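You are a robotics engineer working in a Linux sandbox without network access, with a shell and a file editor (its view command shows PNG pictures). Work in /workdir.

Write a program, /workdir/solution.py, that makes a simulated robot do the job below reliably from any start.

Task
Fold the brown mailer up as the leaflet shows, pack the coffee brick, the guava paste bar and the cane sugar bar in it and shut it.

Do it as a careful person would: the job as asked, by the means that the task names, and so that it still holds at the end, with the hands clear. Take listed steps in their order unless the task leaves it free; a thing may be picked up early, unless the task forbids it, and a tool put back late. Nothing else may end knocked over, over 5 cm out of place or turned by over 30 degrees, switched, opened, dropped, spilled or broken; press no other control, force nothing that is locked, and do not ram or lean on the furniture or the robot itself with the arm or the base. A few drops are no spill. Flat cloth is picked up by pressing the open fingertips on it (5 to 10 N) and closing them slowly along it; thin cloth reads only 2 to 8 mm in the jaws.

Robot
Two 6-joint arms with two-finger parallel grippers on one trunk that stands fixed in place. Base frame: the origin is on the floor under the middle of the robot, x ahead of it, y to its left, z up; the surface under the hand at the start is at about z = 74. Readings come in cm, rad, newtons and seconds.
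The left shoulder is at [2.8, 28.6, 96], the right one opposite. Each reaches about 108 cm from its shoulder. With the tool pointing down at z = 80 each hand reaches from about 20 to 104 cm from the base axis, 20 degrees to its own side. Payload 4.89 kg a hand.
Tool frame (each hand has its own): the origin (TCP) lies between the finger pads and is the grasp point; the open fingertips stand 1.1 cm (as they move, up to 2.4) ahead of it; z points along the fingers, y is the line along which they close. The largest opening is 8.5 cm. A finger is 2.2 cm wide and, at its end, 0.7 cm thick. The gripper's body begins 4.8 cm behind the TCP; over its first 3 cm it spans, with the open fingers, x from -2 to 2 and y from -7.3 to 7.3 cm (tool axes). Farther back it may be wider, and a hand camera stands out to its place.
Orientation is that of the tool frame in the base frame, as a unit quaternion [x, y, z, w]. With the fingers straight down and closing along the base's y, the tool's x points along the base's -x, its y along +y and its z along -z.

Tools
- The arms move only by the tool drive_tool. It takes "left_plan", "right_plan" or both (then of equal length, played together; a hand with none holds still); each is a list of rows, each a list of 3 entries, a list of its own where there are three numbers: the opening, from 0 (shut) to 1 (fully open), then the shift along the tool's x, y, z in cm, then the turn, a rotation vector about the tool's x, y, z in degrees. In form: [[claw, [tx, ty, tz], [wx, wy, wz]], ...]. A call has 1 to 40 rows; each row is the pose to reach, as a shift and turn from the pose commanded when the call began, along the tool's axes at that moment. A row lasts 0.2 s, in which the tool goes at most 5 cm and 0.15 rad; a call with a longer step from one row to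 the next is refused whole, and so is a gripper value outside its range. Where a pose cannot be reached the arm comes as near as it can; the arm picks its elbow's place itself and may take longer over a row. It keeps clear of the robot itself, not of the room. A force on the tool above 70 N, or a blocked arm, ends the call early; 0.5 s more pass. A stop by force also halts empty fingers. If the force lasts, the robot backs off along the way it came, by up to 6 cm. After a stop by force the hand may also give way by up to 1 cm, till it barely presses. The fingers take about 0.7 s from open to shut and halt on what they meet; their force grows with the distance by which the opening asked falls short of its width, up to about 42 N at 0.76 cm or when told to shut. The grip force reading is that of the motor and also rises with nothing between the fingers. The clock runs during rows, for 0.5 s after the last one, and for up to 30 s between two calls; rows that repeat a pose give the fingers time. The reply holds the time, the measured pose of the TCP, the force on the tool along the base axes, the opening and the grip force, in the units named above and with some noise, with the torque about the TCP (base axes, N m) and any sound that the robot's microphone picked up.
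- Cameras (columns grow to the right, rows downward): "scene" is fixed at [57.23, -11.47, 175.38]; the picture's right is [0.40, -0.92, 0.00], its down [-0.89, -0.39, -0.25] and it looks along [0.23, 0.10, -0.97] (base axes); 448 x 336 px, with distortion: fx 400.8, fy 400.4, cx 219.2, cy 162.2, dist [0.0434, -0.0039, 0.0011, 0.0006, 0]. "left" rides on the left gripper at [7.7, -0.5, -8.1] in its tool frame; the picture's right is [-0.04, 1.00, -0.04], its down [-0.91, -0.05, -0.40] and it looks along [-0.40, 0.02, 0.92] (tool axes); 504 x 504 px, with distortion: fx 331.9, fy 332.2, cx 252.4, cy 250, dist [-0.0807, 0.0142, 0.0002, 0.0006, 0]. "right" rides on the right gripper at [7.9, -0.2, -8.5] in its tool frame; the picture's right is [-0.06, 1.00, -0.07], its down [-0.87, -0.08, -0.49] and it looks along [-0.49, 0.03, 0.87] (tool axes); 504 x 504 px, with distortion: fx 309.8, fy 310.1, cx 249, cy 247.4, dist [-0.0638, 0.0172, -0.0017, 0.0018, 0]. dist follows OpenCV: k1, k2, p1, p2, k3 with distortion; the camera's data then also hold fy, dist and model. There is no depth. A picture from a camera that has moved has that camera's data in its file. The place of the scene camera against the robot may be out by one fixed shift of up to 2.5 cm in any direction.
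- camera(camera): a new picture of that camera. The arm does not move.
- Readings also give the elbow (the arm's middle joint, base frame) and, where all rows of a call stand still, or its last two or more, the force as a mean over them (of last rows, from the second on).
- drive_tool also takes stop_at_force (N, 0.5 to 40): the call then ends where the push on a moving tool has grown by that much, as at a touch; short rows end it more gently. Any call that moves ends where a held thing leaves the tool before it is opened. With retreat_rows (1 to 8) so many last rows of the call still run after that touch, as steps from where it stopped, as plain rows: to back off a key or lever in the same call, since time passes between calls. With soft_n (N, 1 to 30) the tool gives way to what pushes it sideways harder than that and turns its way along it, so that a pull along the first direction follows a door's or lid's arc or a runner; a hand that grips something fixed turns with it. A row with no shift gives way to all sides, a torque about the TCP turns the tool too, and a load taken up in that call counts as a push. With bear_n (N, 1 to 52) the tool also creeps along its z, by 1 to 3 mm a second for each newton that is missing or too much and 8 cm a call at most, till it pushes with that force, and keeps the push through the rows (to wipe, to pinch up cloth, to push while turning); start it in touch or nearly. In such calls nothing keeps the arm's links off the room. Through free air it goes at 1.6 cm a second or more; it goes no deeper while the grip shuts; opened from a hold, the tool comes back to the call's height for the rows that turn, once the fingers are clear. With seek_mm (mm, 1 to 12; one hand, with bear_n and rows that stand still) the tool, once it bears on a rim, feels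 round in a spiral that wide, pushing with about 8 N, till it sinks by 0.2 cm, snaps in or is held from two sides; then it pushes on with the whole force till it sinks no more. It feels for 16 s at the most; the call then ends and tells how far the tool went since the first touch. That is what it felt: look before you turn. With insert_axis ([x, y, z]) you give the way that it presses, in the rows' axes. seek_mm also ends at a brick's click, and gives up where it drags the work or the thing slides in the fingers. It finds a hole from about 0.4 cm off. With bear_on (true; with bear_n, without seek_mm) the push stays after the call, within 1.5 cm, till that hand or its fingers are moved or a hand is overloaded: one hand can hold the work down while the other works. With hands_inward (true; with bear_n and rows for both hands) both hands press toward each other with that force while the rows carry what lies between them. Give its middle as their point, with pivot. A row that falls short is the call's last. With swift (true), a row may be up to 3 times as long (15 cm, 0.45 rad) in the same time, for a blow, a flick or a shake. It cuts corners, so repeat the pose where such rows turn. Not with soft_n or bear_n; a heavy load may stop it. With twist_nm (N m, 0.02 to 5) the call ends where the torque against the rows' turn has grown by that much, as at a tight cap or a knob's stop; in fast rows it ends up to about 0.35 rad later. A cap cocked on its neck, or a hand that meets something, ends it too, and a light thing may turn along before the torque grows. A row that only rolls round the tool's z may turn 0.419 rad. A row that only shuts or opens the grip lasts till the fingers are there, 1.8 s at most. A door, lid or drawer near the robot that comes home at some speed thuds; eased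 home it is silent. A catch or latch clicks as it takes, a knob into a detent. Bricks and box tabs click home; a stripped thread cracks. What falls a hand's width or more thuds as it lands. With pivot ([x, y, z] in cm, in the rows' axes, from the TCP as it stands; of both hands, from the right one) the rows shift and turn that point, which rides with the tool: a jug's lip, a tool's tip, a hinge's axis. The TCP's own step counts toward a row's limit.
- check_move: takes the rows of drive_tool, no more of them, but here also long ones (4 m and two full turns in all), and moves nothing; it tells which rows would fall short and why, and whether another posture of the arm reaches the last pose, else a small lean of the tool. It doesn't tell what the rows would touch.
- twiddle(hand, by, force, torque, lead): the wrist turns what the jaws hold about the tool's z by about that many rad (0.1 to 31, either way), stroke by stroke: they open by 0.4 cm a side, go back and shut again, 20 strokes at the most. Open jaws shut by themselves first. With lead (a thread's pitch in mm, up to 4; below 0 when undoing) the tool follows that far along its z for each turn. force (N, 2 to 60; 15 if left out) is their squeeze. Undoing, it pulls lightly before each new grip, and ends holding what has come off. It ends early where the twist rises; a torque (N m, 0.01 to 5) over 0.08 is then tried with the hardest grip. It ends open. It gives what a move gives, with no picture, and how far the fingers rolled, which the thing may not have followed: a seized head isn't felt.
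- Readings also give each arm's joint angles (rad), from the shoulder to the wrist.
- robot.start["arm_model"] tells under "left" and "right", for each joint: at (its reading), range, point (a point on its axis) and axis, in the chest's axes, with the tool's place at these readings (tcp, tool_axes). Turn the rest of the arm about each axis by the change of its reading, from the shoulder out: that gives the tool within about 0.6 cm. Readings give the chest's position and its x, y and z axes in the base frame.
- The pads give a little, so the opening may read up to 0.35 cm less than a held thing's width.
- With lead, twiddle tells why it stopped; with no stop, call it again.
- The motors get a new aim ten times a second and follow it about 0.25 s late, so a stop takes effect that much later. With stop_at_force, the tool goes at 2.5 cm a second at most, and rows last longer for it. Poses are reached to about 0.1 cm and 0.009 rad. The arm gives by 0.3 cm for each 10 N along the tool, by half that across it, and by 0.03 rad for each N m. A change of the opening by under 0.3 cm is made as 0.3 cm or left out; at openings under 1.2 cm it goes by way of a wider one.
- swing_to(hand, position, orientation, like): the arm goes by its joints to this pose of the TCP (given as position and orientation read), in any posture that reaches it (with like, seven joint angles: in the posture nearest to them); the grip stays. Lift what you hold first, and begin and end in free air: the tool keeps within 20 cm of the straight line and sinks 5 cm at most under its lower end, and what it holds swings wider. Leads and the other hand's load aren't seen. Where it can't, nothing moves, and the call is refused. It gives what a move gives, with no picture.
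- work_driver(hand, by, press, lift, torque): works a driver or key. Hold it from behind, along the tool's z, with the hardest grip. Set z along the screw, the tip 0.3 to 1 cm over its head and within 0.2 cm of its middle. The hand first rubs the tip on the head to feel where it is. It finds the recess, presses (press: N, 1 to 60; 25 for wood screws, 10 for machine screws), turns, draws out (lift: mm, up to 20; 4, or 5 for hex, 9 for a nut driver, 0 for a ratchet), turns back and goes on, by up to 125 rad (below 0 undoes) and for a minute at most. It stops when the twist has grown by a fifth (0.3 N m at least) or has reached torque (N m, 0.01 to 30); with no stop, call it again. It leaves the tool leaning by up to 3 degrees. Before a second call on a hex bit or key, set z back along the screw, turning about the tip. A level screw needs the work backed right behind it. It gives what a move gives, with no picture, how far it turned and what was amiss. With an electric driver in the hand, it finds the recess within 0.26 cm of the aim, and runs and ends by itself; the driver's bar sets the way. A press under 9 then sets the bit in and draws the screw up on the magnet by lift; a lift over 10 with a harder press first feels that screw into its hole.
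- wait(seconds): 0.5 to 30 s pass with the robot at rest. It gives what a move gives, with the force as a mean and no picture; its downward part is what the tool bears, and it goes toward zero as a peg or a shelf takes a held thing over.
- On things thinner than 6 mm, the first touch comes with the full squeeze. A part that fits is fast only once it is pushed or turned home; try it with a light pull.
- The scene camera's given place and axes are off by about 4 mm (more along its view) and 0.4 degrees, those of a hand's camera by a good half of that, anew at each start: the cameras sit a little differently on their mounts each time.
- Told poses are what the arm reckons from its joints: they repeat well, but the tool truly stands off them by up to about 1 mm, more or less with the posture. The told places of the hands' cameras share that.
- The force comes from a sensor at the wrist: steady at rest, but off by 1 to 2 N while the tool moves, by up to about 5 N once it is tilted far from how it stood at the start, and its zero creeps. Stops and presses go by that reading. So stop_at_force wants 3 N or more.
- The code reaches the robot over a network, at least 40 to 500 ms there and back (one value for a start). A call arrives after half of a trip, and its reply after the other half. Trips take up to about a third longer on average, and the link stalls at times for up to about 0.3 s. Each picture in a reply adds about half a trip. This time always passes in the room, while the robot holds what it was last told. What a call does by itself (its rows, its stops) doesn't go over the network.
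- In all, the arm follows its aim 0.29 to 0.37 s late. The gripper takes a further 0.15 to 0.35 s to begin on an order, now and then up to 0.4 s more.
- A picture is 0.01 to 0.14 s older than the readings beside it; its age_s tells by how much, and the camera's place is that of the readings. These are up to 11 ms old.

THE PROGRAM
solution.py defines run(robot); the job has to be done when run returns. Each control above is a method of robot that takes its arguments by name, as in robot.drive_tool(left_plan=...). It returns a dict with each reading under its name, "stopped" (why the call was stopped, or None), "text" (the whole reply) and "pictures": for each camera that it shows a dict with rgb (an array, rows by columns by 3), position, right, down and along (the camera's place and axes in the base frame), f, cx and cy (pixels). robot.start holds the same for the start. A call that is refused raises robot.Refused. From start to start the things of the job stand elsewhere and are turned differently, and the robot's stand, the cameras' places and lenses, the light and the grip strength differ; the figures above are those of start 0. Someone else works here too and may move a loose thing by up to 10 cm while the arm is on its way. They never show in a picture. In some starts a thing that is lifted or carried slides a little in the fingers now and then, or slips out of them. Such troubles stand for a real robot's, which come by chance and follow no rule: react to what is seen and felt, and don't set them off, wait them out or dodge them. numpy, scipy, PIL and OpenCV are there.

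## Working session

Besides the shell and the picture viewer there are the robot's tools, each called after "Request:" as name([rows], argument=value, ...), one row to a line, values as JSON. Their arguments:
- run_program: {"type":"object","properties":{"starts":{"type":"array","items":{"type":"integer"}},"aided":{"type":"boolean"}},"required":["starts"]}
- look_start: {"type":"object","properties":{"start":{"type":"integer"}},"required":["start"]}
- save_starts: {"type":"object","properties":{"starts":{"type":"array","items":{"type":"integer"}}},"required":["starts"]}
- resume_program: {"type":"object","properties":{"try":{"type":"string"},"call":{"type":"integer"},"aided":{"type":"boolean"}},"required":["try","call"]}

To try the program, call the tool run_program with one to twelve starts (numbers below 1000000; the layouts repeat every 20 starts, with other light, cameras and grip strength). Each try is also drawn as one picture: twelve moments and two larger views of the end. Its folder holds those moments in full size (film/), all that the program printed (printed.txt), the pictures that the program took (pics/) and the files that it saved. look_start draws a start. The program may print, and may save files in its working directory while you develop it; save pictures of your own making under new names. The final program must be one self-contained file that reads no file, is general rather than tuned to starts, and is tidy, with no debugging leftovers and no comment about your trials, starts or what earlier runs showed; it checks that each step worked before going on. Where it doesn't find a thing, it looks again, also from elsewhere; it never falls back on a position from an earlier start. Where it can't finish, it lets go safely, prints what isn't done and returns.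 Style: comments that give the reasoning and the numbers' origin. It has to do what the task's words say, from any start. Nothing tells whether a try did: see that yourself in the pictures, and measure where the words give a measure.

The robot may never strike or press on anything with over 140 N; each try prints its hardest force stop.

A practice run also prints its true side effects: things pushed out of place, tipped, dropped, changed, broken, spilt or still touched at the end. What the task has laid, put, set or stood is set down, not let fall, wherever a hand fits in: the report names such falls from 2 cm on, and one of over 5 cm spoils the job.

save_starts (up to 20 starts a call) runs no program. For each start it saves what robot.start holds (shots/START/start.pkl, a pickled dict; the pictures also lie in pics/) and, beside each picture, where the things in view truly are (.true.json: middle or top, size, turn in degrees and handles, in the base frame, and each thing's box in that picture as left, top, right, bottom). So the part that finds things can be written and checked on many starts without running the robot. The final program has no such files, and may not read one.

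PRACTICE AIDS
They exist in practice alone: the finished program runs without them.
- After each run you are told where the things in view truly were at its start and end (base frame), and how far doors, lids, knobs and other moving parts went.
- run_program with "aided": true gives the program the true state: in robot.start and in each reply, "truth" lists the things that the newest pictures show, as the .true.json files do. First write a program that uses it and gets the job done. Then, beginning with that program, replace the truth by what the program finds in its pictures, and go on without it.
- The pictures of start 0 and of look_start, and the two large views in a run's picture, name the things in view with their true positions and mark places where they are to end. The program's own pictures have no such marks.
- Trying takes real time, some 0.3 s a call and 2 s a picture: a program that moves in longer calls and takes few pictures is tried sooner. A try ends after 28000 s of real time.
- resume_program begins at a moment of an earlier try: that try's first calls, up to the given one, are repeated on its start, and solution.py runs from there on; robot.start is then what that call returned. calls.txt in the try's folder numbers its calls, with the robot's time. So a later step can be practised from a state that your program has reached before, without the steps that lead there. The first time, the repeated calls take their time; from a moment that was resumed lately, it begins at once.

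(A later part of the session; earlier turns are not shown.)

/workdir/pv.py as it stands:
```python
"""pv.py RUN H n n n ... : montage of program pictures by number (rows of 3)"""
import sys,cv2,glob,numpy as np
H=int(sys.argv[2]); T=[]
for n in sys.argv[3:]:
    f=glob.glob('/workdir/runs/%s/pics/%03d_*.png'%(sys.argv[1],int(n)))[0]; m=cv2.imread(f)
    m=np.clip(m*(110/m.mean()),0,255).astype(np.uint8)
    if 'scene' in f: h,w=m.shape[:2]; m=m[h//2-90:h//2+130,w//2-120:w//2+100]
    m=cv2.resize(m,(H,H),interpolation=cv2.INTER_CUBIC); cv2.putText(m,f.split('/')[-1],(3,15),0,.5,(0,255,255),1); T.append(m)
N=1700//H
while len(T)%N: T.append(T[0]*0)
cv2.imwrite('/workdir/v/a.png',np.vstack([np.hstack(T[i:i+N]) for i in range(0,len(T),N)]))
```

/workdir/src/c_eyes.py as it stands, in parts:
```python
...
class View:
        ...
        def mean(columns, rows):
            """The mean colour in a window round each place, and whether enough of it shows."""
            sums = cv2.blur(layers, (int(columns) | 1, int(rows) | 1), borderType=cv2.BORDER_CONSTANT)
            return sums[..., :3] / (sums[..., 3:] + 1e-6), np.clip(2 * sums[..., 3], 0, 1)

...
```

```bash
cd /workdir && cat packed.py; cat lg.sh; ls runs/053_start3002; ls runs/053_start3002/pics/*.png | xargs -n1 basename | tr '\n' ' '; echo; ls runs/053_start3003/pics/*.png | xargs -n1 basename | tr '\n' ' '
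```

```text
from ev import *
import glob
for p in sorted(glob.glob('runs/%s*/looks.txt'%sys.argv[1])):
    L=looks(p.split('/')[1]); G={}
    for k in L:
        if k['where'].startswith(('fold_tuck','fold_wing','shut_lid:9')) and 'origin' in k['truth']:
            m=Mailer(k['truth']['origin'],k['truth']['yaw'])
            for n,g in k['truth']['gifts'].items():
                c=m.from_base(g['centre']); a=wrap(g['yaw']-m.yaw-90,180); G.setdefault(n,[]).append((abs(c[0])+g['size'][1]/2+abs(sind(a))*1.5,g['tilt'],c[2]+g['size'][2]/2,abs(c[1])+g['size'][0]/2))
    if len(G)==3:
        G={n:np.mean(G[n],axis=0) for n in GIFTS}
        print(p[5:18],*['| out %.2f t%2.0f top%.1f y%4.1f'%tuple(g) for g in G.values()])
#!/bin/bash
# lg.sh RUN_START FROM_PATTERN [N]  : log from first match on
f=$(ls -d /workdir/runs/${1/_/_start})/log.txt; grep -m1 -A${3:-40} -- "$2" $f | grep -v "rest:4\|stand_clear" | sed 's/ g0.00//g; s/\(\.[0-9]\)0\b/\1/g' | cut -c1-${W:-170}
calls.txt
film
film.png
pics
printed.txt
solution.py
000_left.png 000_right.png 000_scene.png 002_scene.png 003_scene.png 006_left.png 007_right.png 010_left.png 011_right.png 018_scene.png 019_left.png 020_right.png 058_scene.png 059_left.png 060_right.png 076_scene.png 077_left.png 078_right.png 083_scene.png 084_left.png 085_right.png 091_scene.png 092_left.png 093_right.png 109_scene.png 110_left.png 111_right.png 117_scene.png 118_left.png 119_right.png 142_scene.png 143_left.png 144_right.png 145_scene.png 146_left.png 147_right.png 156_scene.png 157_left.png 158_right.png 163_scene.png 164_left.png 165_right.png 168_scene.png 169_left.png 170_right.png 179_scene.png 180_left.png 181_right.png 185_scene.png 186_left.png 187_right.png 188_scene.png 189_left.png 190_right.png 197_scene.png 198_left.png 199_right.png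 219_scene.png 220_left.png 221_right.png 224_scene.png 225_left.png 226_right.png 231_scene.png 232_left.png 233_right.png 252_scene.png 253_left.png 254_right.png 258_scene.png 260_left.png 262_left.png 267_left.png 268_scene.png 269_left.png 270_right.png 276_scene.png 278_right.png 280_right.png 285_right.png 286_scene.png 287_left.png 288_right.png 294_scene.png 296_right.png 298_right.png 306_scene.png 308_left.png 309_right.png 311_scene.png 312_left.png 313_right.png 315_scene.png 317_right.png 319_right.png 324_right.png 325_scene.png 326_left.png 327_right.png 333_scene.png 334_left.png 335_right.png 348_scene.png 349_left.png 350_right.png 357_scene.png 358_left.png 359_right.png 360_scene.png 361_left.png 362_right.png 373_scene.png 374_left.png 375_right.png 377_scene.png 378_left.png 379_right.png 394_scene.png 395_left.png 396_right.png 
000_left.png 000_right.png 000_scene.png 002_scene.png 003_scene.png 006_left.png 007_right.png 010_left.png 011_right.png 018_scene.png 019_left.png 020_right.png 042_scene.png 043_left.png 044_right.png 061_scene.png 062_left.png 063_right.png 068_scene.png 069_left.png 070_right.png 076_scene.png 077_left.png 078_right.png 094_scene.png 095_left.png 096_right.png 102_scene.png 103_left.png 104_right.png 128_scene.png 129_left.png 130_right.png 131_scene.png 132_left.png 133_right.png 142_scene.png 143_left.png 144_right.png 149_scene.png 150_left.png 151_right.png 154_scene.png 155_left.png 156_right.png 165_scene.png 166_left.png 167_right.png 171_scene.png 172_left.png 173_right.png 174_scene.png 175_left.png 176_right.png 183_scene.png 184_left.png 185_right.png 204_scene.png 205_left.png 206_right.png 209_scene.png 210_left.png 211_right.png 216_scene.png 217_left.png 218_right.png 237_scene.png 238_left.png 239_right.png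 243_scene.png 245_left.png 247_left.png 254_scene.png 256_scene.png 257_left.png 258_right.png 260_scene.png 262_left.png 264_left.png 269_left.png 270_scene.png 271_left.png 272_right.png 278_scene.png 280_right.png 282_right.png 287_right.png 288_scene.png 289_left.png 290_right.png 296_scene.png 298_right.png 300_right.png 305_right.png 306_scene.png 307_left.png 308_right.png 314_scene.png 315_left.png 316_right.png 329_scene.png 330_left.png 331_right.png 338_scene.png 339_left.png 340_right.png 341_scene.png 342_left.png 343_right.png 355_scene.png 356_left.png 357_right.png 359_scene.png 360_left.png 361_right.png 376_scene.png 377_left.png 378_right.png 
```

```bash
cd /workdir && cat src/d_job.py
```

```text
# ----------------------------------------------------------------------------- the job

CARRY = 4.5     # a lift by this much takes the sagging blank over the gifts
ALOFT = 26      # fingertips this high pass over the upright lid
TRIES = 5       # for each step


class Job:
    def __init__(self, robot):
        # Until the mailer is found, its frame lies in the middle of the arms' reach, at
        # the table's stated height.
        self.mailer = Mailer((68, 0, 74), -90)
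        self.arms = Arms(robot, self.mailer)
        self.eyes = Eyes(robot, self.arms, self.mailer)
        self.folds = self.mailer.folds
        self.gifts, self.widths = {}, {}

    # ------------------------------------------------------------ places to wait and look

    def nearer(self, point):
        return min(self.arms.hands, key=lambda hand: np.linalg.norm(point - SHOULDER[hand.name]))

    def lead(self):
        """The hand that reaches the lid more easily, and the other one."""
        hand = min(self.arms.hands, key=lambda hand: hand.stretch(
            *hand.to_base(vec(8, TUCK_Y, 5), tool(55))))
        return hand, hand.other

    def perch(self, hand):
        """Waypoint beside the box, clear of all flaps, from which the camera sees it.

        On the side of a skew mailer that points away it is swung toward the robot.
        """
        away = hand.frame()[0]
        swing = rz(-np.sign(away[1]) * np.degrees(np.arcsin(max(away[0], 0))))
        return swing @ vec(22, 2, 15), swing @ tool(42, 0 if away[1] > 0 else 179), 0

    def rest(self):
        """Let go of the mailer and wait on the perches."""
        for hand in self.arms.hands:
            self.release(hand)
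        self.arms.go({hand: [self.perch(hand)] for hand in self.arms.hands}, 22)

    def stand_clear(self, x=38, y=42):
        """Hold the hands high at x and y or -y; by default, out of the scene camera's way."""
        paths = {}
        for hand in self.arms.hands:
            self.release(hand)
            tip = hand.aim()[0]
            place = vec(x, y * np.sign(SHOULDER[hand.name][1]), self.mailer.origin[2] + ALOFT)
            paths[hand] = [((*tip[:2], max(tip[2], ALOFT)),),
                           (*hand.from_base(place, rz(-90) @ DOWN), OPEN)]
        self.arms.go(paths, 22)

    def lookouts(self):
        """Views of the whole table: from the scene camera, then twice from the hands."""
        self.stand_clear()
        yield [self.eyes.view('scene')]
        for x, y in ((52, 26), (72, 36)):
            self.stand_clear(x, y)
            yield [self.eyes.view(hand.name) for hand in self.arms.hands]

    def back_out(self):
        """After trouble: draw the working hand back along its fingers, then let go.

        It goes no farther out than the blank, since the table stands in a corner.
        """
        for hand in sorted(self.arms.hands, key=lambda hand: bool(hand.leave)):
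            with contextlib.suppress(Hindered):
                tip, turn = hand.aim()
                if not hand.leave and tip[2] < ALOFT - 1:
                    if hand.width() > hand.gap + CARD / 2:
                        hand.set_gap(min(hand.width() + 2.5, OPEN))
                    x, y, z = tip - 8 * turn[:, 2]
                    hand.go([((min(x, max(tip[0], FLAP_END)), y, z),)], 8)
                self.release(hand)
        with contextlib.suppress(Hindered):
            self.stand_clear()

    # ------------------------------------------------------------------ finding the blank

    def find_mailer(self):
        if not any(map(self.eyes.find_mailer, self.lookouts())):
            raise Hindered('the mailer was not found')

    def note_gifts(self, views):
        """Note where the gifts lie, so that the mailer is not moved onto them."""
        for name in GIFTS:
            gift = self.eyes.find_gift(views, name, self.mailer.origin, 45)
            if gift:
                self.gifts[name] = gift

    def room(self, mailer, back):
        return min((mailer.room(gift.outline(), back) for gift in self.gifts.values()), default=np.inf)

    def survey(self):
        """Find the blank. Each hand then looks twice, half a turn apart, which tells
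        the error of its camera's mount from the place of the blank."""
        self.find_mailer()
        hands, scene, views = self.arms.hands, self.eyes.view('scene'), []
        home = 0 if self.mailer.faces_robot() else 180
        for stations in ([((22, 3, 24), tool(0, home)), ((14, 3, 20), tool(10, 90))],
                         [((20, 3, 21), tool(5, home)), ((18, 3, 21), tool(20, -90))]):
            self.arms.go(dict.fromkeys(hands, stations), 22, dwell=1)
            views += [self.eyes.view(hand.name) for hand in hands]
        self.eyes.calibrate(scene, views)
        self.note_gifts([scene, *views[2:]])
        self.rest()

    def take_stock(self):
        """After trouble the mailer may stand elsewhere, and its walls may have moved."""
        if self.eyes.card:
            self.find_mailer()
            self.rest()
            self.eyes.look({name: self.folds[name] for name in ('front', 'back', 'lid')})

    # ------------------------------------------------------------------------ the holders

    def release(self, hand):
        leave, hand.leave = hand.leave, None
        if leave:
            leave(hand)

    def press(self, hand, height, force, slant=0):
        """Hold the mailer down with fingertips that should come to rest at that height."""
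        hand.leave = self.leave_press
        hand.bear(force, slant)
        if abs(hand.tip()[2] - height) > 0.4:   # the cameras give the table's height to 0.25 cm
            raise Hindered('the holding fingers did not come down on the card')

    def hold_base(self, hand):
        """Pin the middle of the base, with the hand clear of the rising walls.

        The press is slanted, since the arm by itself also pushes away from the robot.
        """
        y, z, turn, slant = ((0, 0.65, rz(-4) @ tool(40, 22), 16) if self.mailer.faces_robot()
                             else (-2, 1.05, rz(-10) @ tool(50, -90), -12))
        self.release(hand)
        hand.go([((13, y - 1, 14), turn, 0), ((3.5, y, 4),)], 20)
        hand.go([((1.5, y, 1.4),)], 8)
        self.press(hand, z, 38, slant)
        self.eyes.look()
        if np.hypot(*hand.tip()[:2] - (1.5, y)) > 2:
            raise Hindered('the blank moved before it was held')

    def hold_flap(self, hand):
        """Pin a side flap with both fingers, out of the way of the lid and its wings.

        They stand at its very edges, to keep it from turning. But a finger is 1.4 cm
        thick just above its tip, so it moves in where a gift lies against that edge.
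        """
        def inset(side):
            edge = hand.to_base(vec(18, 5.3 * side, 0), DOWN)[0]
            return 0.8 * any(gift.distance(edge) < 2.4 for gift in self.gifts.values())

        y, gap = (inset(-1) - inset(1)) / 2, 7.65 - inset(-1) - inset(1)
        self.release(hand)
        hand.go([((20, y, 10), tool(20, 90), gap), ((17.6, y, 4),)], 20)
        hand.go([((17.6, y, 1),)], 5)
        self.press(hand, 0.6, 25)   # open fingers curl in from about 22 N each

    def tipping(self, holder, pivot, swing):
        """Waypoints that roll the held mailer about a point on the table."""
        (tip, turn), pivot = holder.aim(), vec(*pivot, 0)
        free = vec(*tip[:2], holder.tip()[2])
        return [(tip, turn)] + [(pivot + rot(swing * part) @ (free - pivot), rot(swing * part) @ turn)
                                for part in np.linspace(0, 1, 8)]

    def leave_press(self, hand):
        hand.lift_off()
        tip, turn = hand.aim()
        hand.go([(tip - 12 * turn[:, 2],), self.perch(hand)], 20)

    def hold_front(self, hand, deep):
        """Grip the upright front wall and press the box lightly on the table.

        The deep grip is the firmer one; the shallow one clears a packed box.
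        """
        if hand.leave:
            return
        self.release(hand.other)
        self.eyes.look()
        x, z, lean, gap = (3.5, 3.0, 15, 4.2) if deep else (2.8, 4.4, 8, 2.2)
        top = spot(self.folds, 'front', x, FRONT_END)[1]
        hand.go([((14, -11, 12), tool(lean, 90), gap), ((x + 1, -8, 9),),
                 ((x + lean / 15, top, 8),)], 20)
        hand.go([((x, -WALL_Y, z),)], 8)
        hand.leave = self.leave_front
        self.pinch_card(hand, 'front wall')
        hand.shift(-0.4 * UP)   # about 9 N, through the give of the arm
        self.folds['front'] = 90

    def leave_front(self, hand):
        x = hand.aim()[0][0]
        hand.set_gap(2.2)
        hand.go([((x + 0.5, -WALL_Y, 8.5),), ((x + 1, -9, 9.5),), ((16, -11, 13),),
                 self.perch(hand)], 20)

    def hanging(self, twist, height):
        """Waypoint that holds the mailer up by its lid, tilted back against the base's sag."""
        return spot({'back': 90}, 'tuck', 0, 24.5) + height * UP, tool(0, twist, -height)

    def grip_lid(self, hand, twist):
        top = spot(self.folds, 'tuck', 0, 24.5)
        hand.go([(top + vec(17, 0, 7), tool(0, twist), OPEN), (top + 6 * UP,)], 22)
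        hand.go([(top,), self.hanging(twist, 0)], 10)
        hand.leave = self.leave_lid
        self.pinch_card(hand, 'lid')

    def leave_lid(self, hand):
        hand.set_gap(OPEN)
        hand.shift(7 * UP)
        hand.go([((21, 0, 26), DOWN)], 22)

    def pinch_card(self, hand, what):
        hand.set_gap(0)
        if not CARD / 2 < hand.width() < CARD * 2.5:
            raise Hindered(f'the fingers did not get hold of the {what}')

    # ---------------------------------------------------------------- front and back walls

    def crease_front(self):
        """Lift the front wall off the table by its edge and break its crease."""
        if self.folds['front'] > 35:
            return
        holder, worker = self.lead()
        self.hold_base(holder)
        worker.go([((16, -11, 14), DOWN, 7.2), ((6, -16, 9),), ((0, FRONT_END - 1.6, 5),)], 20)
        preload = self.scoop_edge(worker)
        angles = (*sweep(12, 27, 3), *sweep(30, 90, 5), *sweep(80, 50, 10))
        worker.go([self.on_edge(angle, preload) for angle in angles], 8)
        worker.go([((0, -13, 4.5),), ((3, -13, 10),), ((16, -11, 14),)])
        self.rest()
        self.eyes.look({'front': 46})
        if self.folds['front'] < 35:
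            raise Hindered('the front wall did not come up')

    @staticmethod
    def on_edge(angle, preload=(0, 0, 0)):
        """Waypoint with the open fingertips against the edge of the front wall at that angle."""
        roll = min(3.2 * angle, 35)
        depth = np.interp(angle, (10, 65, 100), (0, 0.6, 1.4))
        point = spot({'front': angle}, 'front', 0, FRONT_END + depth, 0.1) + preload
        turn = tool(pitch=roll + max(angle - 60, 0) * 0.4)
        # The card's edge first meets the tips' rounded corner 14 degrees under its middle.
        return point + turn @ vec(0.7, 0, 0.4) + rx(roll - 14) @ vec(0, -0.4, 0), turn

    def scoop_edge(self, hand):
        """Get the front wall's edge up on the fingertips. Gives how far the aim lies in the card.

        No finger gets under flat card. The tips stand on the table, push on the edge and
        rock back on their heels, which carries it up by friction. They rock slowly: a
        quick turn of the wrist takes them off their path by more than the 0.3 cm that
        the push is made of. If the push is gone afterward, the edge has slipped off.
        """
        for _ in range(TRIES):
            hand.go([((0, FRONT_END - 1.6, height), DOWN) for height in (2.5, 0.3)], 8)
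            if self.folds['front'] > 12:    # an edge that is off the table simply rides up
                return vec(0, 0.4, -0.1)
            zero = hand.force()
            self.nestle(hand)
            preload = hand.aim()[0] - self.on_edge(0)[0]
            hand.go([self.on_edge(angle, preload) for angle in sweep(0.3, 11, 0.6)], 8)
            if (zero - hand.force())[1] > 3.5:
                return preload
            hand.shift(vec(0, -1.5, 0))
        raise Hindered('the front edge kept slipping off the fingers')

    def nestle(self, hand):
        """Feel into the corner: 3 N down on the table and 19 N against the card's edge."""
        zero = hand.force()
        for _ in range(16):
            force, tip = hand.force() - zero, hand.aim()[0]
            down = force[2]
            push = -force[1] - 0.4 * max(down, 0)   # less the friction on the table
            room = tip[2] + 0.3                     # the table may end before the card does
            if (room < 0.01 or down > 1) and down < 7 and abs(push - 19) < 3:
                return
            sink = min(np.clip((3 - down) * 0.03 + 0.1 * (down < 0.7), -0.15, 0.2), room)
            on = np.clip((19 - push) * 0.014 + 0.2 * (push < 1.5), -0.1, 0.4)
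            hand.shift(vec(0, on if room < 0.01 or down > 0.7 else 0, -sink))
        raise Hindered('the fingers found no purchase on the front edge')

    def fork(self, angle, aside=(0, 0, 0), shut=0.0):
        """Waypoint with the tuck flap's side edge lying on the lower of the open fingers.

        With the lid past upright the fingers can shut and stand up behind it.
        """
        lean, twist = (52, 0) if self.mailer.faces_robot() else (50, 179)
        turn, gap = tool(lean + (20 - lean) * shut), OPEN * (1 - shut)
        edge = spot({'back': angle}, 'tuck', 7.75, 23.4, -CARD / 2)
        tip = edge + turn @ vec(-1.1, gap / 2, 2.3) + shut * vec(-1.5, 1.65, 0) + aside
        return tip, turn @ rz(-twist), gap

    def draw_near(self, holder):
        """Slide a far blank, by its held front wall, till the other hand reaches the lid.

        The base lies 12 cm or more from the table's edge, so it may come 6.5 cm nearer.
        """
        worker = holder.other
        tip, axes = worker.to_base(*self.fork(13)[:2])

        def cost(way):
            room = self.room(Mailer(self.mailer.origin + way, self.mailer.yaw), TUCK_Y)
            return 3 * max(0, worker.stretch(tip + way, axes) + 1) + np.linalg.norm(way) - min(room, 0)

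        way = min((vec(x, y, 0) for x in sweep(0, -6.5, 0.5) for y in range(-6, 7)), key=cost)
        if worker.stretch(tip, axes) > -0.5:
            holder.shift(way @ holder.frame(), 5)
            self.mailer.origin += way

    def reach_under_lid(self, worker):
        """Get a finger under the flat lid by tipping the blank by its sprung front wall.

        Gripped beyond its middle, the blank rests on the holder's side by its own weight.
        It rolls about the line from that side flap's corner toward that wing's corner.
        """
        holder = worker.other
        grip, turn = spot(self.folds, 'front', -4.5, -8.0), tool(8, 90, 90 - self.folds['front'])
        holder.go([((14, -12, 14), turn, 3.6), ((0, -14, 11),), (grip - 6 * turn[:, 2],)], 20)
        holder.go([(grip,)], 8)
        holder.leave = self.leave_sprung_front
        self.pinch_card(holder, 'front wall')
< truncated lines 324-594 >
...erp(bend, (90, 170), (20, 0))
            gap = spread * min(6, (9.5 - point[0]) / cosd(lean) + max(0, 90 - bend) / 20)
            return point + ry(lean) @ vec(gap / 2, 0, 0), tool(lean, 0, 5), gap

        worker.go([at(62, spread) for spread in sweep(0, 1, 0.12)], 5)
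        worker.go([at(bend) for bend in (*sweep(62, 150, 3.5), *sweep(152, 180, 1.5))], 5)
        worker.set_gap(0.25)
        pinched = worker.width()
        worker.set_gap(3.4)
        worker.go([((9, -1.3, 8.5),)], 10)
        if not 0.6 < pinched < 1.3:     # three layers of card
            raise Hindered('the side wall did not close up double')

    def seat_tab(self, worker):
        """Press on the inner side of the double wall's top, with about 15 N, to seat the tab."""
        worker.set_gap(0)
        worker.go([((8.4, -1, 7.3), tool(pitch=5))], 10)
        worker.go([((8.4, -1, 5.65),)], 1.5)
        worker.go([((8.4, -1, 7),), ((9, -1, 9.5),)], 6)
        worker.go([((15, -2, 12),), self.perch(worker)], 20)

    def fold_side(self, worker):
        self.hold_front(worker.other, deep=True)
        self.eyes.look({'back': self.folds['back']})
        self.set_back(worker)
        clicks = self.arms.clicks
        self.lift_flap(worker)
        self.roll_flap(worker)
        self.seat_tab(worker)
        for panel, angle in (('outer', 90), ('top', 95), ('inner', 85),
                             ('front ear', 90), ('back ear', 90)):
            self.folds[worker.own(panel)] = angle
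        self.folds['back'] = 89
        self.eyes.look()
        if self.arms.clicks == clicks:
            raise Hindered('the tab did not click into its slot')

    # ---------------------------------------------------------------------------- packing

    def approach(self, hand, gift):
        """Heading and pitch of a hand that is to grip a gift's long sides."""
        outward = gift.foot - SHOULDER[hand.name]
        bearing = np.degrees(np.arctan2(outward[1], outward[0]))
        heading = bearing + wrap(gift.yaw - bearing, 180) - 90
        # The camera stands out by 8 cm: turn it away from the lid and its wings.
        if off_lid(*self.mailer.from_base(gift.foot - 8 * rz(heading)[:, 1])[:2]) < 3.8:
            heading += 180
        # A far gift is reached by pitching the wrist toward the arm.
        for pitch in range(6, 31, 3):
            if hand.stretch(gift.foot + 4 * UP, rz(heading) @ tool(pitch=pitch)) < 0:
                break
        return heading, pitch

    def close_in(self, hand, gift):
        """Bring the open fingers right over a gift, looking twice on the way down.

        The first look measures it. The second is too near for that and only tells whether
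        someone has moved it meanwhile; then the hand goes up and measures it again. Gives
        the gift, or None if it has gone, and the hand's pitch.
        """
        def over(height):
            return (*hand.from_base(gift.foot + height * UP, rz(heading) @ tool(pitch=pitch)),
                    OPEN if height > 5 else gift.width + 1.5)

        def sight(path, speed):
            hand.go(path, speed, dwell=1)
            return self.eyes.find_gift([self.eyes.view(hand.name)], gift.name, gift.foot, 14)

        before = None
        for _ in range(TRIES):
            self.make_room(hand, gift)
            heading, pitch = self.approach(hand, gift)
            aimed, gift = gift, sight([((*hand.aim()[0][:2], ALOFT),), over(ALOFT), over(11)], 22)
            if not gift:
                break
            if aimed.offset(gift) < 3:
                heading += wrap(gift.yaw - aimed.yaw, 180)
                near = sight([over(3)], 12)
                # Measured twice at the same place, it was the near look that was wrong.
                if near and gift.offset(near) < 1.2 or before and gift.offset(before) < 0.6:
                    return gift, pitch
                before, gift = gift, near or gift
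        return None, pitch

    def make_room(self, hand, gift):
        """Slide the box away from a gift that lies too near it for the open hand."""
        x, y, _ = hand.from_base(gift.foot, DOWN)[0]
        if min(off_walls(x, y), off_lid(x, y)) > 6.5:
            return
        way = next((way for way in range(12) if min(off_walls(x + way, y), off_lid(x + way, y)) > 8), 12)
        self.stand_clear()
        self.rest()
        self.hold_front(hand.other, deep=False)
        hand.other.shift(vec(0, 0, 0.4))
        hand.other.shift(vec(way, 0, 0), 5)
        self.mailer.origin = hand.other.to_base(vec(way, 0, 0), DOWN)[0]
        self.rest()
        self.eyes.look()
        self.stand_clear()

    def nudge(self, hand, gift):
        """Push a gift along its length, away from the table's edges, so that it lies free."""
        inward = self.mailer.origin - gift.foot + (50, 0, 0)
        along = gift.axes[:, 0] * np.sign(gift.axes[:, 0] @ inward) @ hand.frame()
        start = hand.from_base(gift.foot, DOWN)[0] - along * (gift.size[0] / 2 + 2.2)
        hand.go([((*hand.aim()[0][:2], 6),), (start + 6 * UP, None, 1.6)], dwell=3)
        hand.go([(start + 0.4 * UP,)], stop_at_force=5)
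        hand.shift(0.3 * UP)
        hand.shift(along * 8, stop_at_force=12)

    def pack(self, name, end):
        """Find a gift and lay it in the box, at the end given by its sign or in the middle."""
        for views in self.lookouts():
            gift = self.eyes.find_gift(views, name, self.mailer.origin, 60)
            if not gift:
                continue
            x, y, _ = self.mailer.from_base(gift.foot)
            if not off_walls(x, y):
                if end in self.widths:      # it slipped out over the box, and is in
                    return
                continue
            hand = max(self.arms.hands, key=lambda hand: hand.side * x)
            gift, pitch = self.close_in(hand, gift)
            if gift:
                self.carry_in(hand, gift, pitch, end)
                return
        raise Hindered(f'the {name} was not found')

    def carry_in(self, hand, gift, pitch, end):
        """Take the gift under the hand, carry it low to the box and set it down in there.

        At the ends it goes in aslant, since the knuckles need room above the side wall.
        No finger fits beside the middle one: it is let go with the fingertips just above its
        neighbours, which they would otherwise wedge outward, under the lid's wings.
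        """
        height = 0.6 if end else 0.8
        (x, y, _), turn = hand.aim()
        way = [((x, y, 4), turn), ((max(x, 25), min(y, 22), 4), turn), ((25, 2, 4), tool(pitch=pitch)),
               ((19, -2, 9.5), tool(pitch=pitch))]

        def held():
            # Rounded edges make a gift look 0 to 0.3 cm narrower than the fingers find it.
            return abs(hand.width() - gift.width - 0.15) < 0.4

        def check():
            if not held():
                raise Hindered(f'the {gift.name} is not between the fingers')

        def carry(path, speed=15, **options):
            touched = hand.go(path, speed, **options)
            check()
            return touched

        def put_back(_):
            if held():
                hand.go([((*hand.aim()[0][:2], 9.5),), *way[::-1]])
                hand.go([((x, y, height),)], stop_at_force=5)
                hand.set_gap(gift.width + 1.5)

        if hand.go([((x, y, height),)], stop_at_force=6) and hand.tip()[2] > height + 0.3:
            self.nudge(hand, gift)
            raise Hindered(f'a finger came down on something beside the {gift.name}')
        hand.leave = put_back
        hand.set_gap(gift.width - 0.5)
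        check()
        carry(way[:1], 8)
        carry(way[1:3], 18)
        width = self.widths[end] = hand.width()

        # Allow for how it sits now, in case it has slid in the fingers.
        tip = hand.tip()
        place = dict(zip('xyz', hand.to_base(tip - height * UP, turn)[0]), yaw=self.mailer.yaw + 90)
        seen = self.eyes.held_gift(hand, Gift({**gift.state, **place}))
        tipped = np.clip(seen.state['slope'], -10 - pitch, 30 - pitch) * (abs(seen.state['slope']) > 5)
        grip = rx(tipped) @ (tip - hand.from_base(seen.foot, turn)[0]) * (0, 1, 1)
        self.eyes.look()

        end *= hand.side
        slant = ry(-20 * end)
        if end:
            goal = vec(end * (7.0 - width), 0.35, 0.4) + slant @ (grip + (end * width / 2, 0, 0))
        else:
            middle = hand.side * (self.widths[-1] - self.widths[1]) / 2
            goal = vec(middle, 0.35 + grip[1], 2.6)
        carry([way[3], ((end * 2, grip[1], 9.5), slant @ tool(pitch=pitch + tipped))], 14)
        if carry([(goal + slant @ UP * 2,), (goal,)], stop_at_force=5) and hand.tip()[2] > 5:
            raise Hindered(f'the {gift.name} caught on the rim')
        hand.leave = None
        hand.set_gap(width + 0.5)
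        hand.go([((end * 2, -0.5, 9),), ((20, -3, 12), DOWN)])

    # ---------------------------------------------------------------------------- the lid

    def fold_tuck(self):
        """Break the tuck flap's crease by gripping the flap and tipping it forward."""
        worker = self.lead()[1]
        self.rest()
        self.hold_front(worker.other, deep=False)
        turn = tool(35, -90)

        def at(angle, back=0.0):
            return (spot({'back': 89.5, 'tuck': angle}, 'tuck', 5, 24)
                    - back * rx(angle) @ turn[:, 2], rx(angle) @ turn)

        worker.go([(at(0, 8)[0] + vec(10, -2, 0), turn, 6), at(0, 6)], 20)
        worker.go([at(0)], 12)
        self.pinch_card(worker, 'tuck flap')
        # Beyond 85 degrees the wrist would come down on the table.
        worker.go([at(angle) for angle in sweep(5, 85, 5)])
        worker.go([at(angle) for angle in sweep(80, 40, 5)])
        worker.set_gap(3.4)
        worker.go([at(40, 7), ((22, -3, 20),), self.perch(worker)], 20)
        self.eyes.look({'tuck': 40})
        if self.folds['tuck'] < 25:
            raise Hindered('the tuck flap did not stay bent')

    def fold_wing(self, peak=168):
        """Sweep a wing right round toward the lid, so that it stays just past square.

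        Short of square it would rub on the side wall; 8 degrees past, it lands on a gift.
        """
        worker = min(self.arms.hands, key=lambda hand: (self.folds[hand.own('wing')] > 82, bool(hand.leave)))
        self.hold_front(worker.other, deep=False)

        def at(angle, aside=(0, 0, 0), lid=0):
            part = np.interp(angle, (90, 170), (0, 1))
            turn = rx(15 * part) @ rz(-20 * part) @ tool(62)
            tip = contact({'back': 89.5, 'lid': lid, 'wing+': angle}, 'wing+', 12.3, 16.8, turn)[0]
            return tip + aside, turn, 0

        worker.go([at(-25, (7, 0, 2))], 20)
        worker.go([*map(at, sweep(-25, peak, 10)), at(peak, lid=-4)], 10, dwell=10)
        worker.go([*map(at, sweep(peak - 10, 70, 10)), at(70, (10, -2, 2)), self.perch(worker)], 20)
        self.rest()     # from one side alone, a wing at 47 degrees looks like one at 93
        self.eyes.look({worker.own('wing'): 93})
        if self.folds[worker.own('wing')] < 82:
            raise Hindered('a wing did not stay in')

    def shut_lid(self):
        """Fold the lid down with the tuck flap kept in, then press it home.

        The open jaws straddle the corner between the two: one finger holds the flap
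        in at 118 degrees, so that its edge passes inside the front wall, while the
        other drives the lid.
        """
        worker, holder = self.lead()
        self.rest()
        self.eyes.look()
        holder.go([((16, -1, 11), tool(22, 90), 5.1), ((9.75, -1, 7.7),)], 12)
        self.press(holder, 6.55, 22)

        def straddle(lid, tuck, gap=None):
            folds = {'back': 89.5, 'lid': lid, 'tuck': tuck}
            pitch = np.interp(lid, (0, 68), (-15, 15))
            across, out = rx(pitch)[:, 1], -frames(folds)['lid'][0][:, 2]
            point = spot(folds, 'tuck', 2, TUCK_Y + np.interp(lid, (20, 60), (4, 3)), -CARD / 2)
            if gap is None:
                gap = (spot(folds, 'lid', 0, 20, -CARD / 2) - point) @ out / (across @ out)
            return point + across * gap / 2, tool(20, 90, pitch), gap

        tip, turn, gap = straddle(0, 40, 5.5)
        worker.go([((20, 0, 26), turn, gap), (tip + 5 * UP,)], 20)
        worker.go([straddle(0, tuck, 5.9 - tuck / 100) for tuck in sweep(40, 118, 4)], 6)
        worker.go([straddle(lid, np.interp(lid, (54, 66), (118, 110)))
                   for lid in sweep(0, 66, 2)], 6)

        def on_lid(lid, gap):
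            point = spot({'back': 89.5, 'lid': lid}, 'lid', 2, LID_Y + 5.2 + (lid - 66) / 8,
                         -CARD / 2)
            return point - rx(15)[:, 1] * gap / 2, None, gap

        # The front wall now holds the flap, so the front finger opens past that wall.
        worker.go([on_lid(66, gap) for gap in sweep(worker.gap, OPEN, 0.5)]
                  + [on_lid(lid, OPEN) for lid in sweep(68, 86, 2)], 6)
        worker.shift(-2 * UP, 2, stop_at_force=8)
        worker.shift(3 * UP, 4)
        worker.go([((10, -4, 14),), self.perch(worker)], 20)
        self.rest()
        self.eyes.look({'lid': 91, 'tuck': 89})
        if self.folds['lid'] < 86:
            raise Hindered('the lid did not stay shut')

    # ------------------------------------------------------------------------- the order

    def steps(self):
        """What the leaflet shows, in its order: (what it does, method, arguments)."""
        left, right = self.arms.hands
        return [('finding the mailer', self.survey),
                ('back wall', self.raise_back),
                ('front wall', self.turn_round),
                ('front wall', self.raise_front),
                *(('ears', self.fold_ear, hand, wall) for hand in (right, left) for wall in ('back', 'front')),
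                *(('side walls', self.fold_side, hand) for hand in (left, right)),
                *((f'packing the {name}', self.pack, name, end) for name, end in zip(GIFTS, (-1, 1, 0))),
                ('tuck flap', self.fold_tuck),
                ('first wing', self.fold_wing),
                ('second wing', self.fold_wing),
                ('shutting the lid', self.shut_lid)]

    def attempt(self, step, *arguments):
        """Do a step; after trouble, let go, look afresh and try again. True if it worked."""
        for number in range(TRIES):
            try:
                if number:
                    self.take_stock()
                step(*arguments)
                return True
            except Hindered as trouble:
                print(f'Trouble: {trouble}.')
                self.back_out()
        return False


def run(robot):
    job = Job(robot)
    steps = job.steps()
    for number, (_, *step) in enumerate(steps):
        if not job.attempt(*step):
            print('Not done: ' + ', '.join(dict.fromkeys(what for what, *_ in steps[number:])) + '.')
            return
    print('The mailer is folded, packed and shut.')
```

```bash
cd /workdir && cat > endv.py <<'EOF'
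"""endv.py RUNPREFIX : box before the lid is shut (hand camera) and at the end, for each try"""
import sys,cv2,glob,numpy as np
T=[]
for d in sorted(glob.glob('/workdir/runs/%s_*'%sys.argv[1])):
    S=sorted(glob.glob(d+'/pics/*_scene.png')); L=sorted(glob.glob(d+'/pics/*_left.png'))
    col=[]
    for f in (L[-2],L[-1]):
        m=cv2.imread(f); m=np.clip(m*(110/m.mean()),0,255).astype(np.uint8)
        m=cv2.resize(m,(340,340),interpolation=cv2.INTER_AREA)
        cv2.putText(m,d.split('start')[-1]+' '+f.split('/')[-1],(3,15),0,.5,(0,255,255),1); col.append(m)
    T.append(np.vstack(col))
while len(T)%5: T.append(T[0]*0)
cv2.imwrite('/workdir/v/a.png',np.vstack([np.hstack(T[i:i+5]) for i in range(0,len(T),5)]))
EOF
python3 endv.py 053
```

```text
(no output)
```

View /workdir/v/a.png

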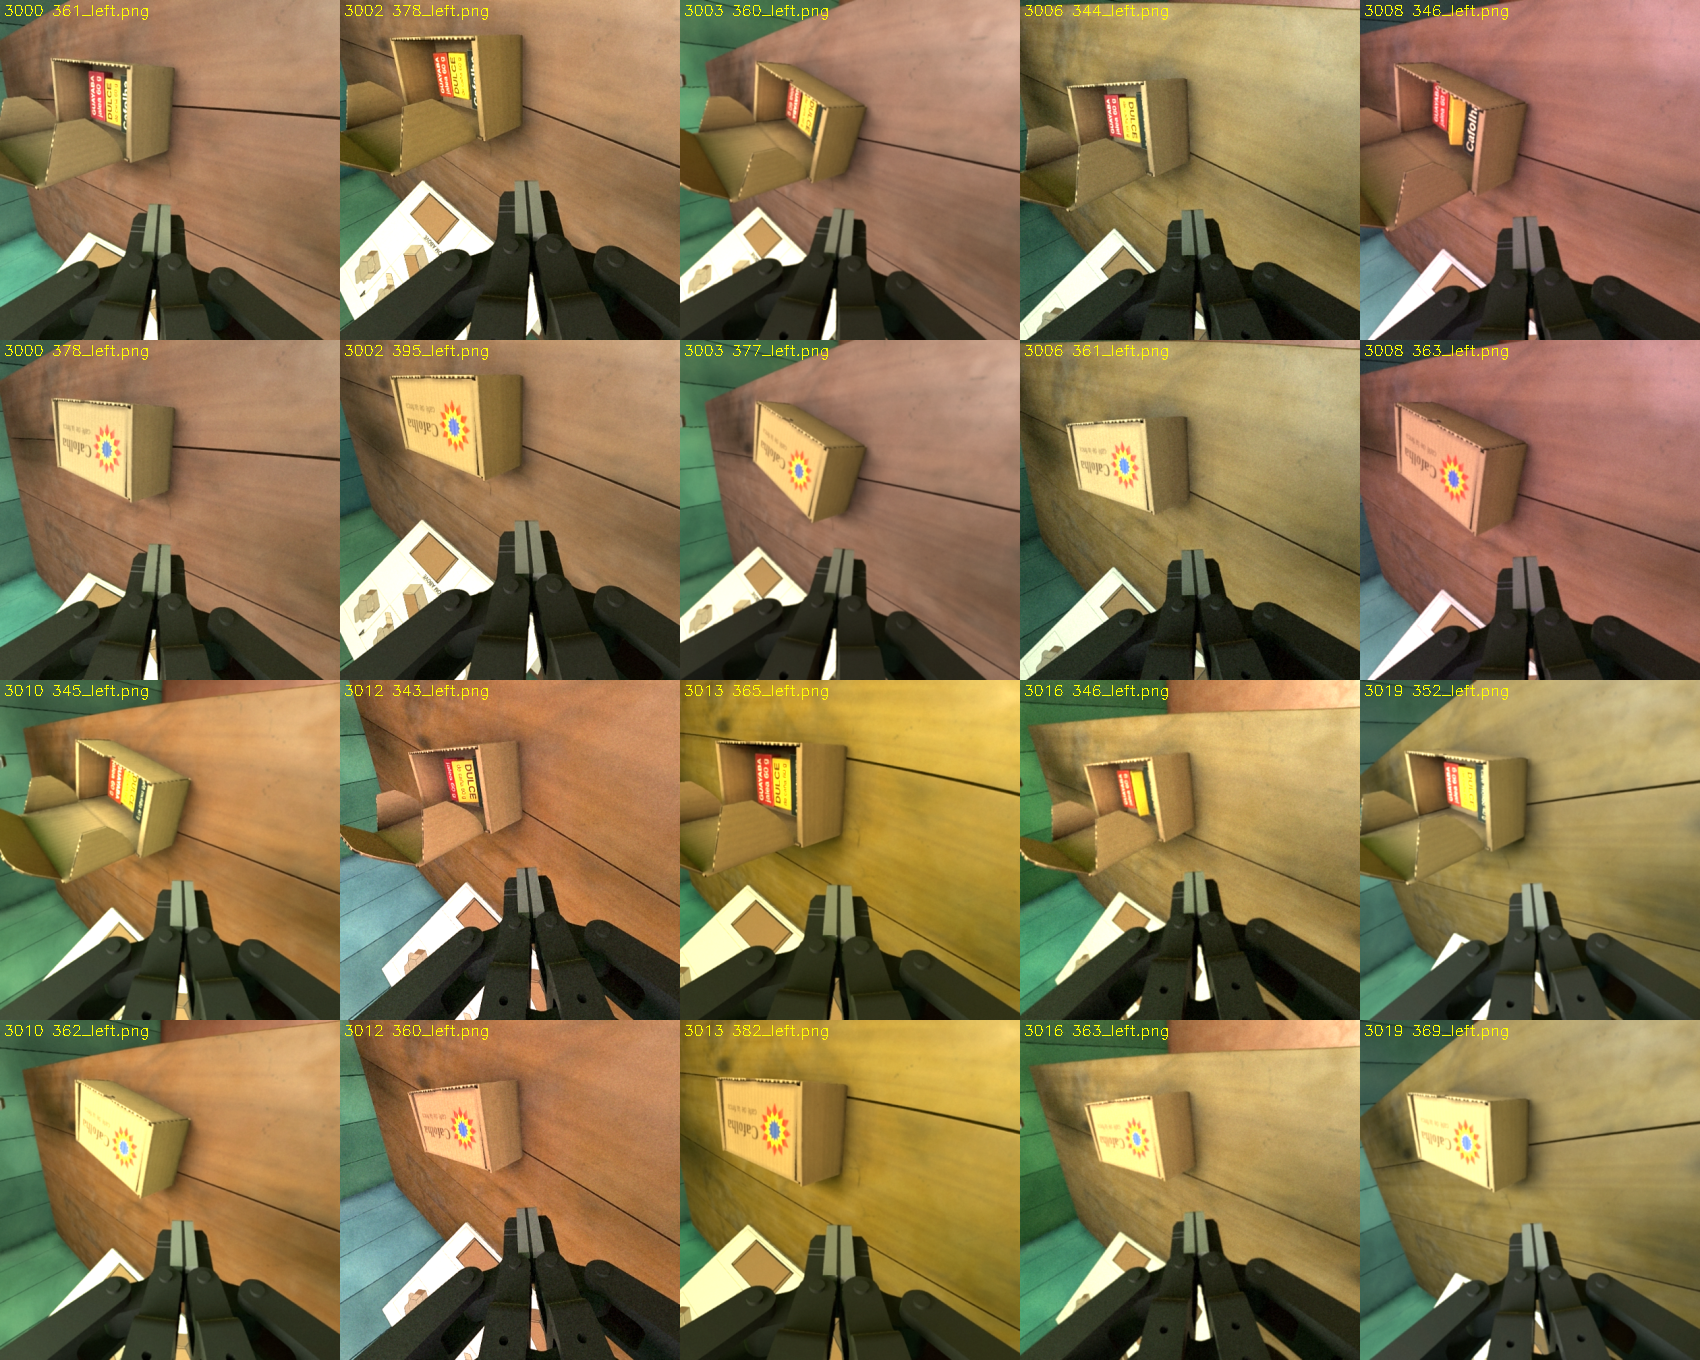

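```bash
cd /workdir && sed -n 296,308p runs/053_start3002/calls.txt | cut -c1-260; echo; sed -n 245,256p runs/053_start3003/calls.txt | cut -c1-260; python3 pv.py 053_start3002 400 294 298 306 311 && cp v/a.png v/b.png && python3 pv.py 053_start3003 400 243 247 254 260 && python3 - <<'EOF'
import cv2,glob,numpy as np
def g(r,n):
    f=glob.glob('/workdir/runs/%s/pics/%03d_*.png'%(r,n))[0]; m=cv2.imread(f); m=np.clip(m*(110/m.mean()),0,255).astype(np.uint8)
    m=cv2.resize(m,(int(400*m.shape[1]/m.shape[0]),400)); cv2.putText(m,r[-4:]+' '+f.split('/')[-1],(3,15),0,.5,(0,255,255),1); return m
cv2.imwrite('/workdir/v/a.png',np.vstack([np.hstack([g('053_start3002',n) for n in (294,298,306)]),np.hstack([g('053_start3003',n) for n in (243,247,254)])]))
EOF
```

```text
296 564.1 s drive_tool
297 565.6 s drive_tool
298 568.4 s drive_tool
299 571.0 s drive_tool
300 571.1 s camera
301 571.3 s camera
302 571.4 s camera
303 575.9 s drive_tool
304 577.2 s drive_tool
305 579.7 s drive_tool
306 580.6 s drive_tool
307 584.6 s drive_tool
308 586.1 s drive_tool

245 523.9 s drive_tool
246 527.8 s drive_tool
247 528.0 s camera
248 532.7 s drive_tool
249 532.9 s camera
250 535.1 s drive_tool
251 535.3 s camera
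252 537.5 s drive_tool
253 539.3 s drive_tool
254 540.8 s drive_tool
255 543.6 s drive_tool
256 543.8 s camera
```

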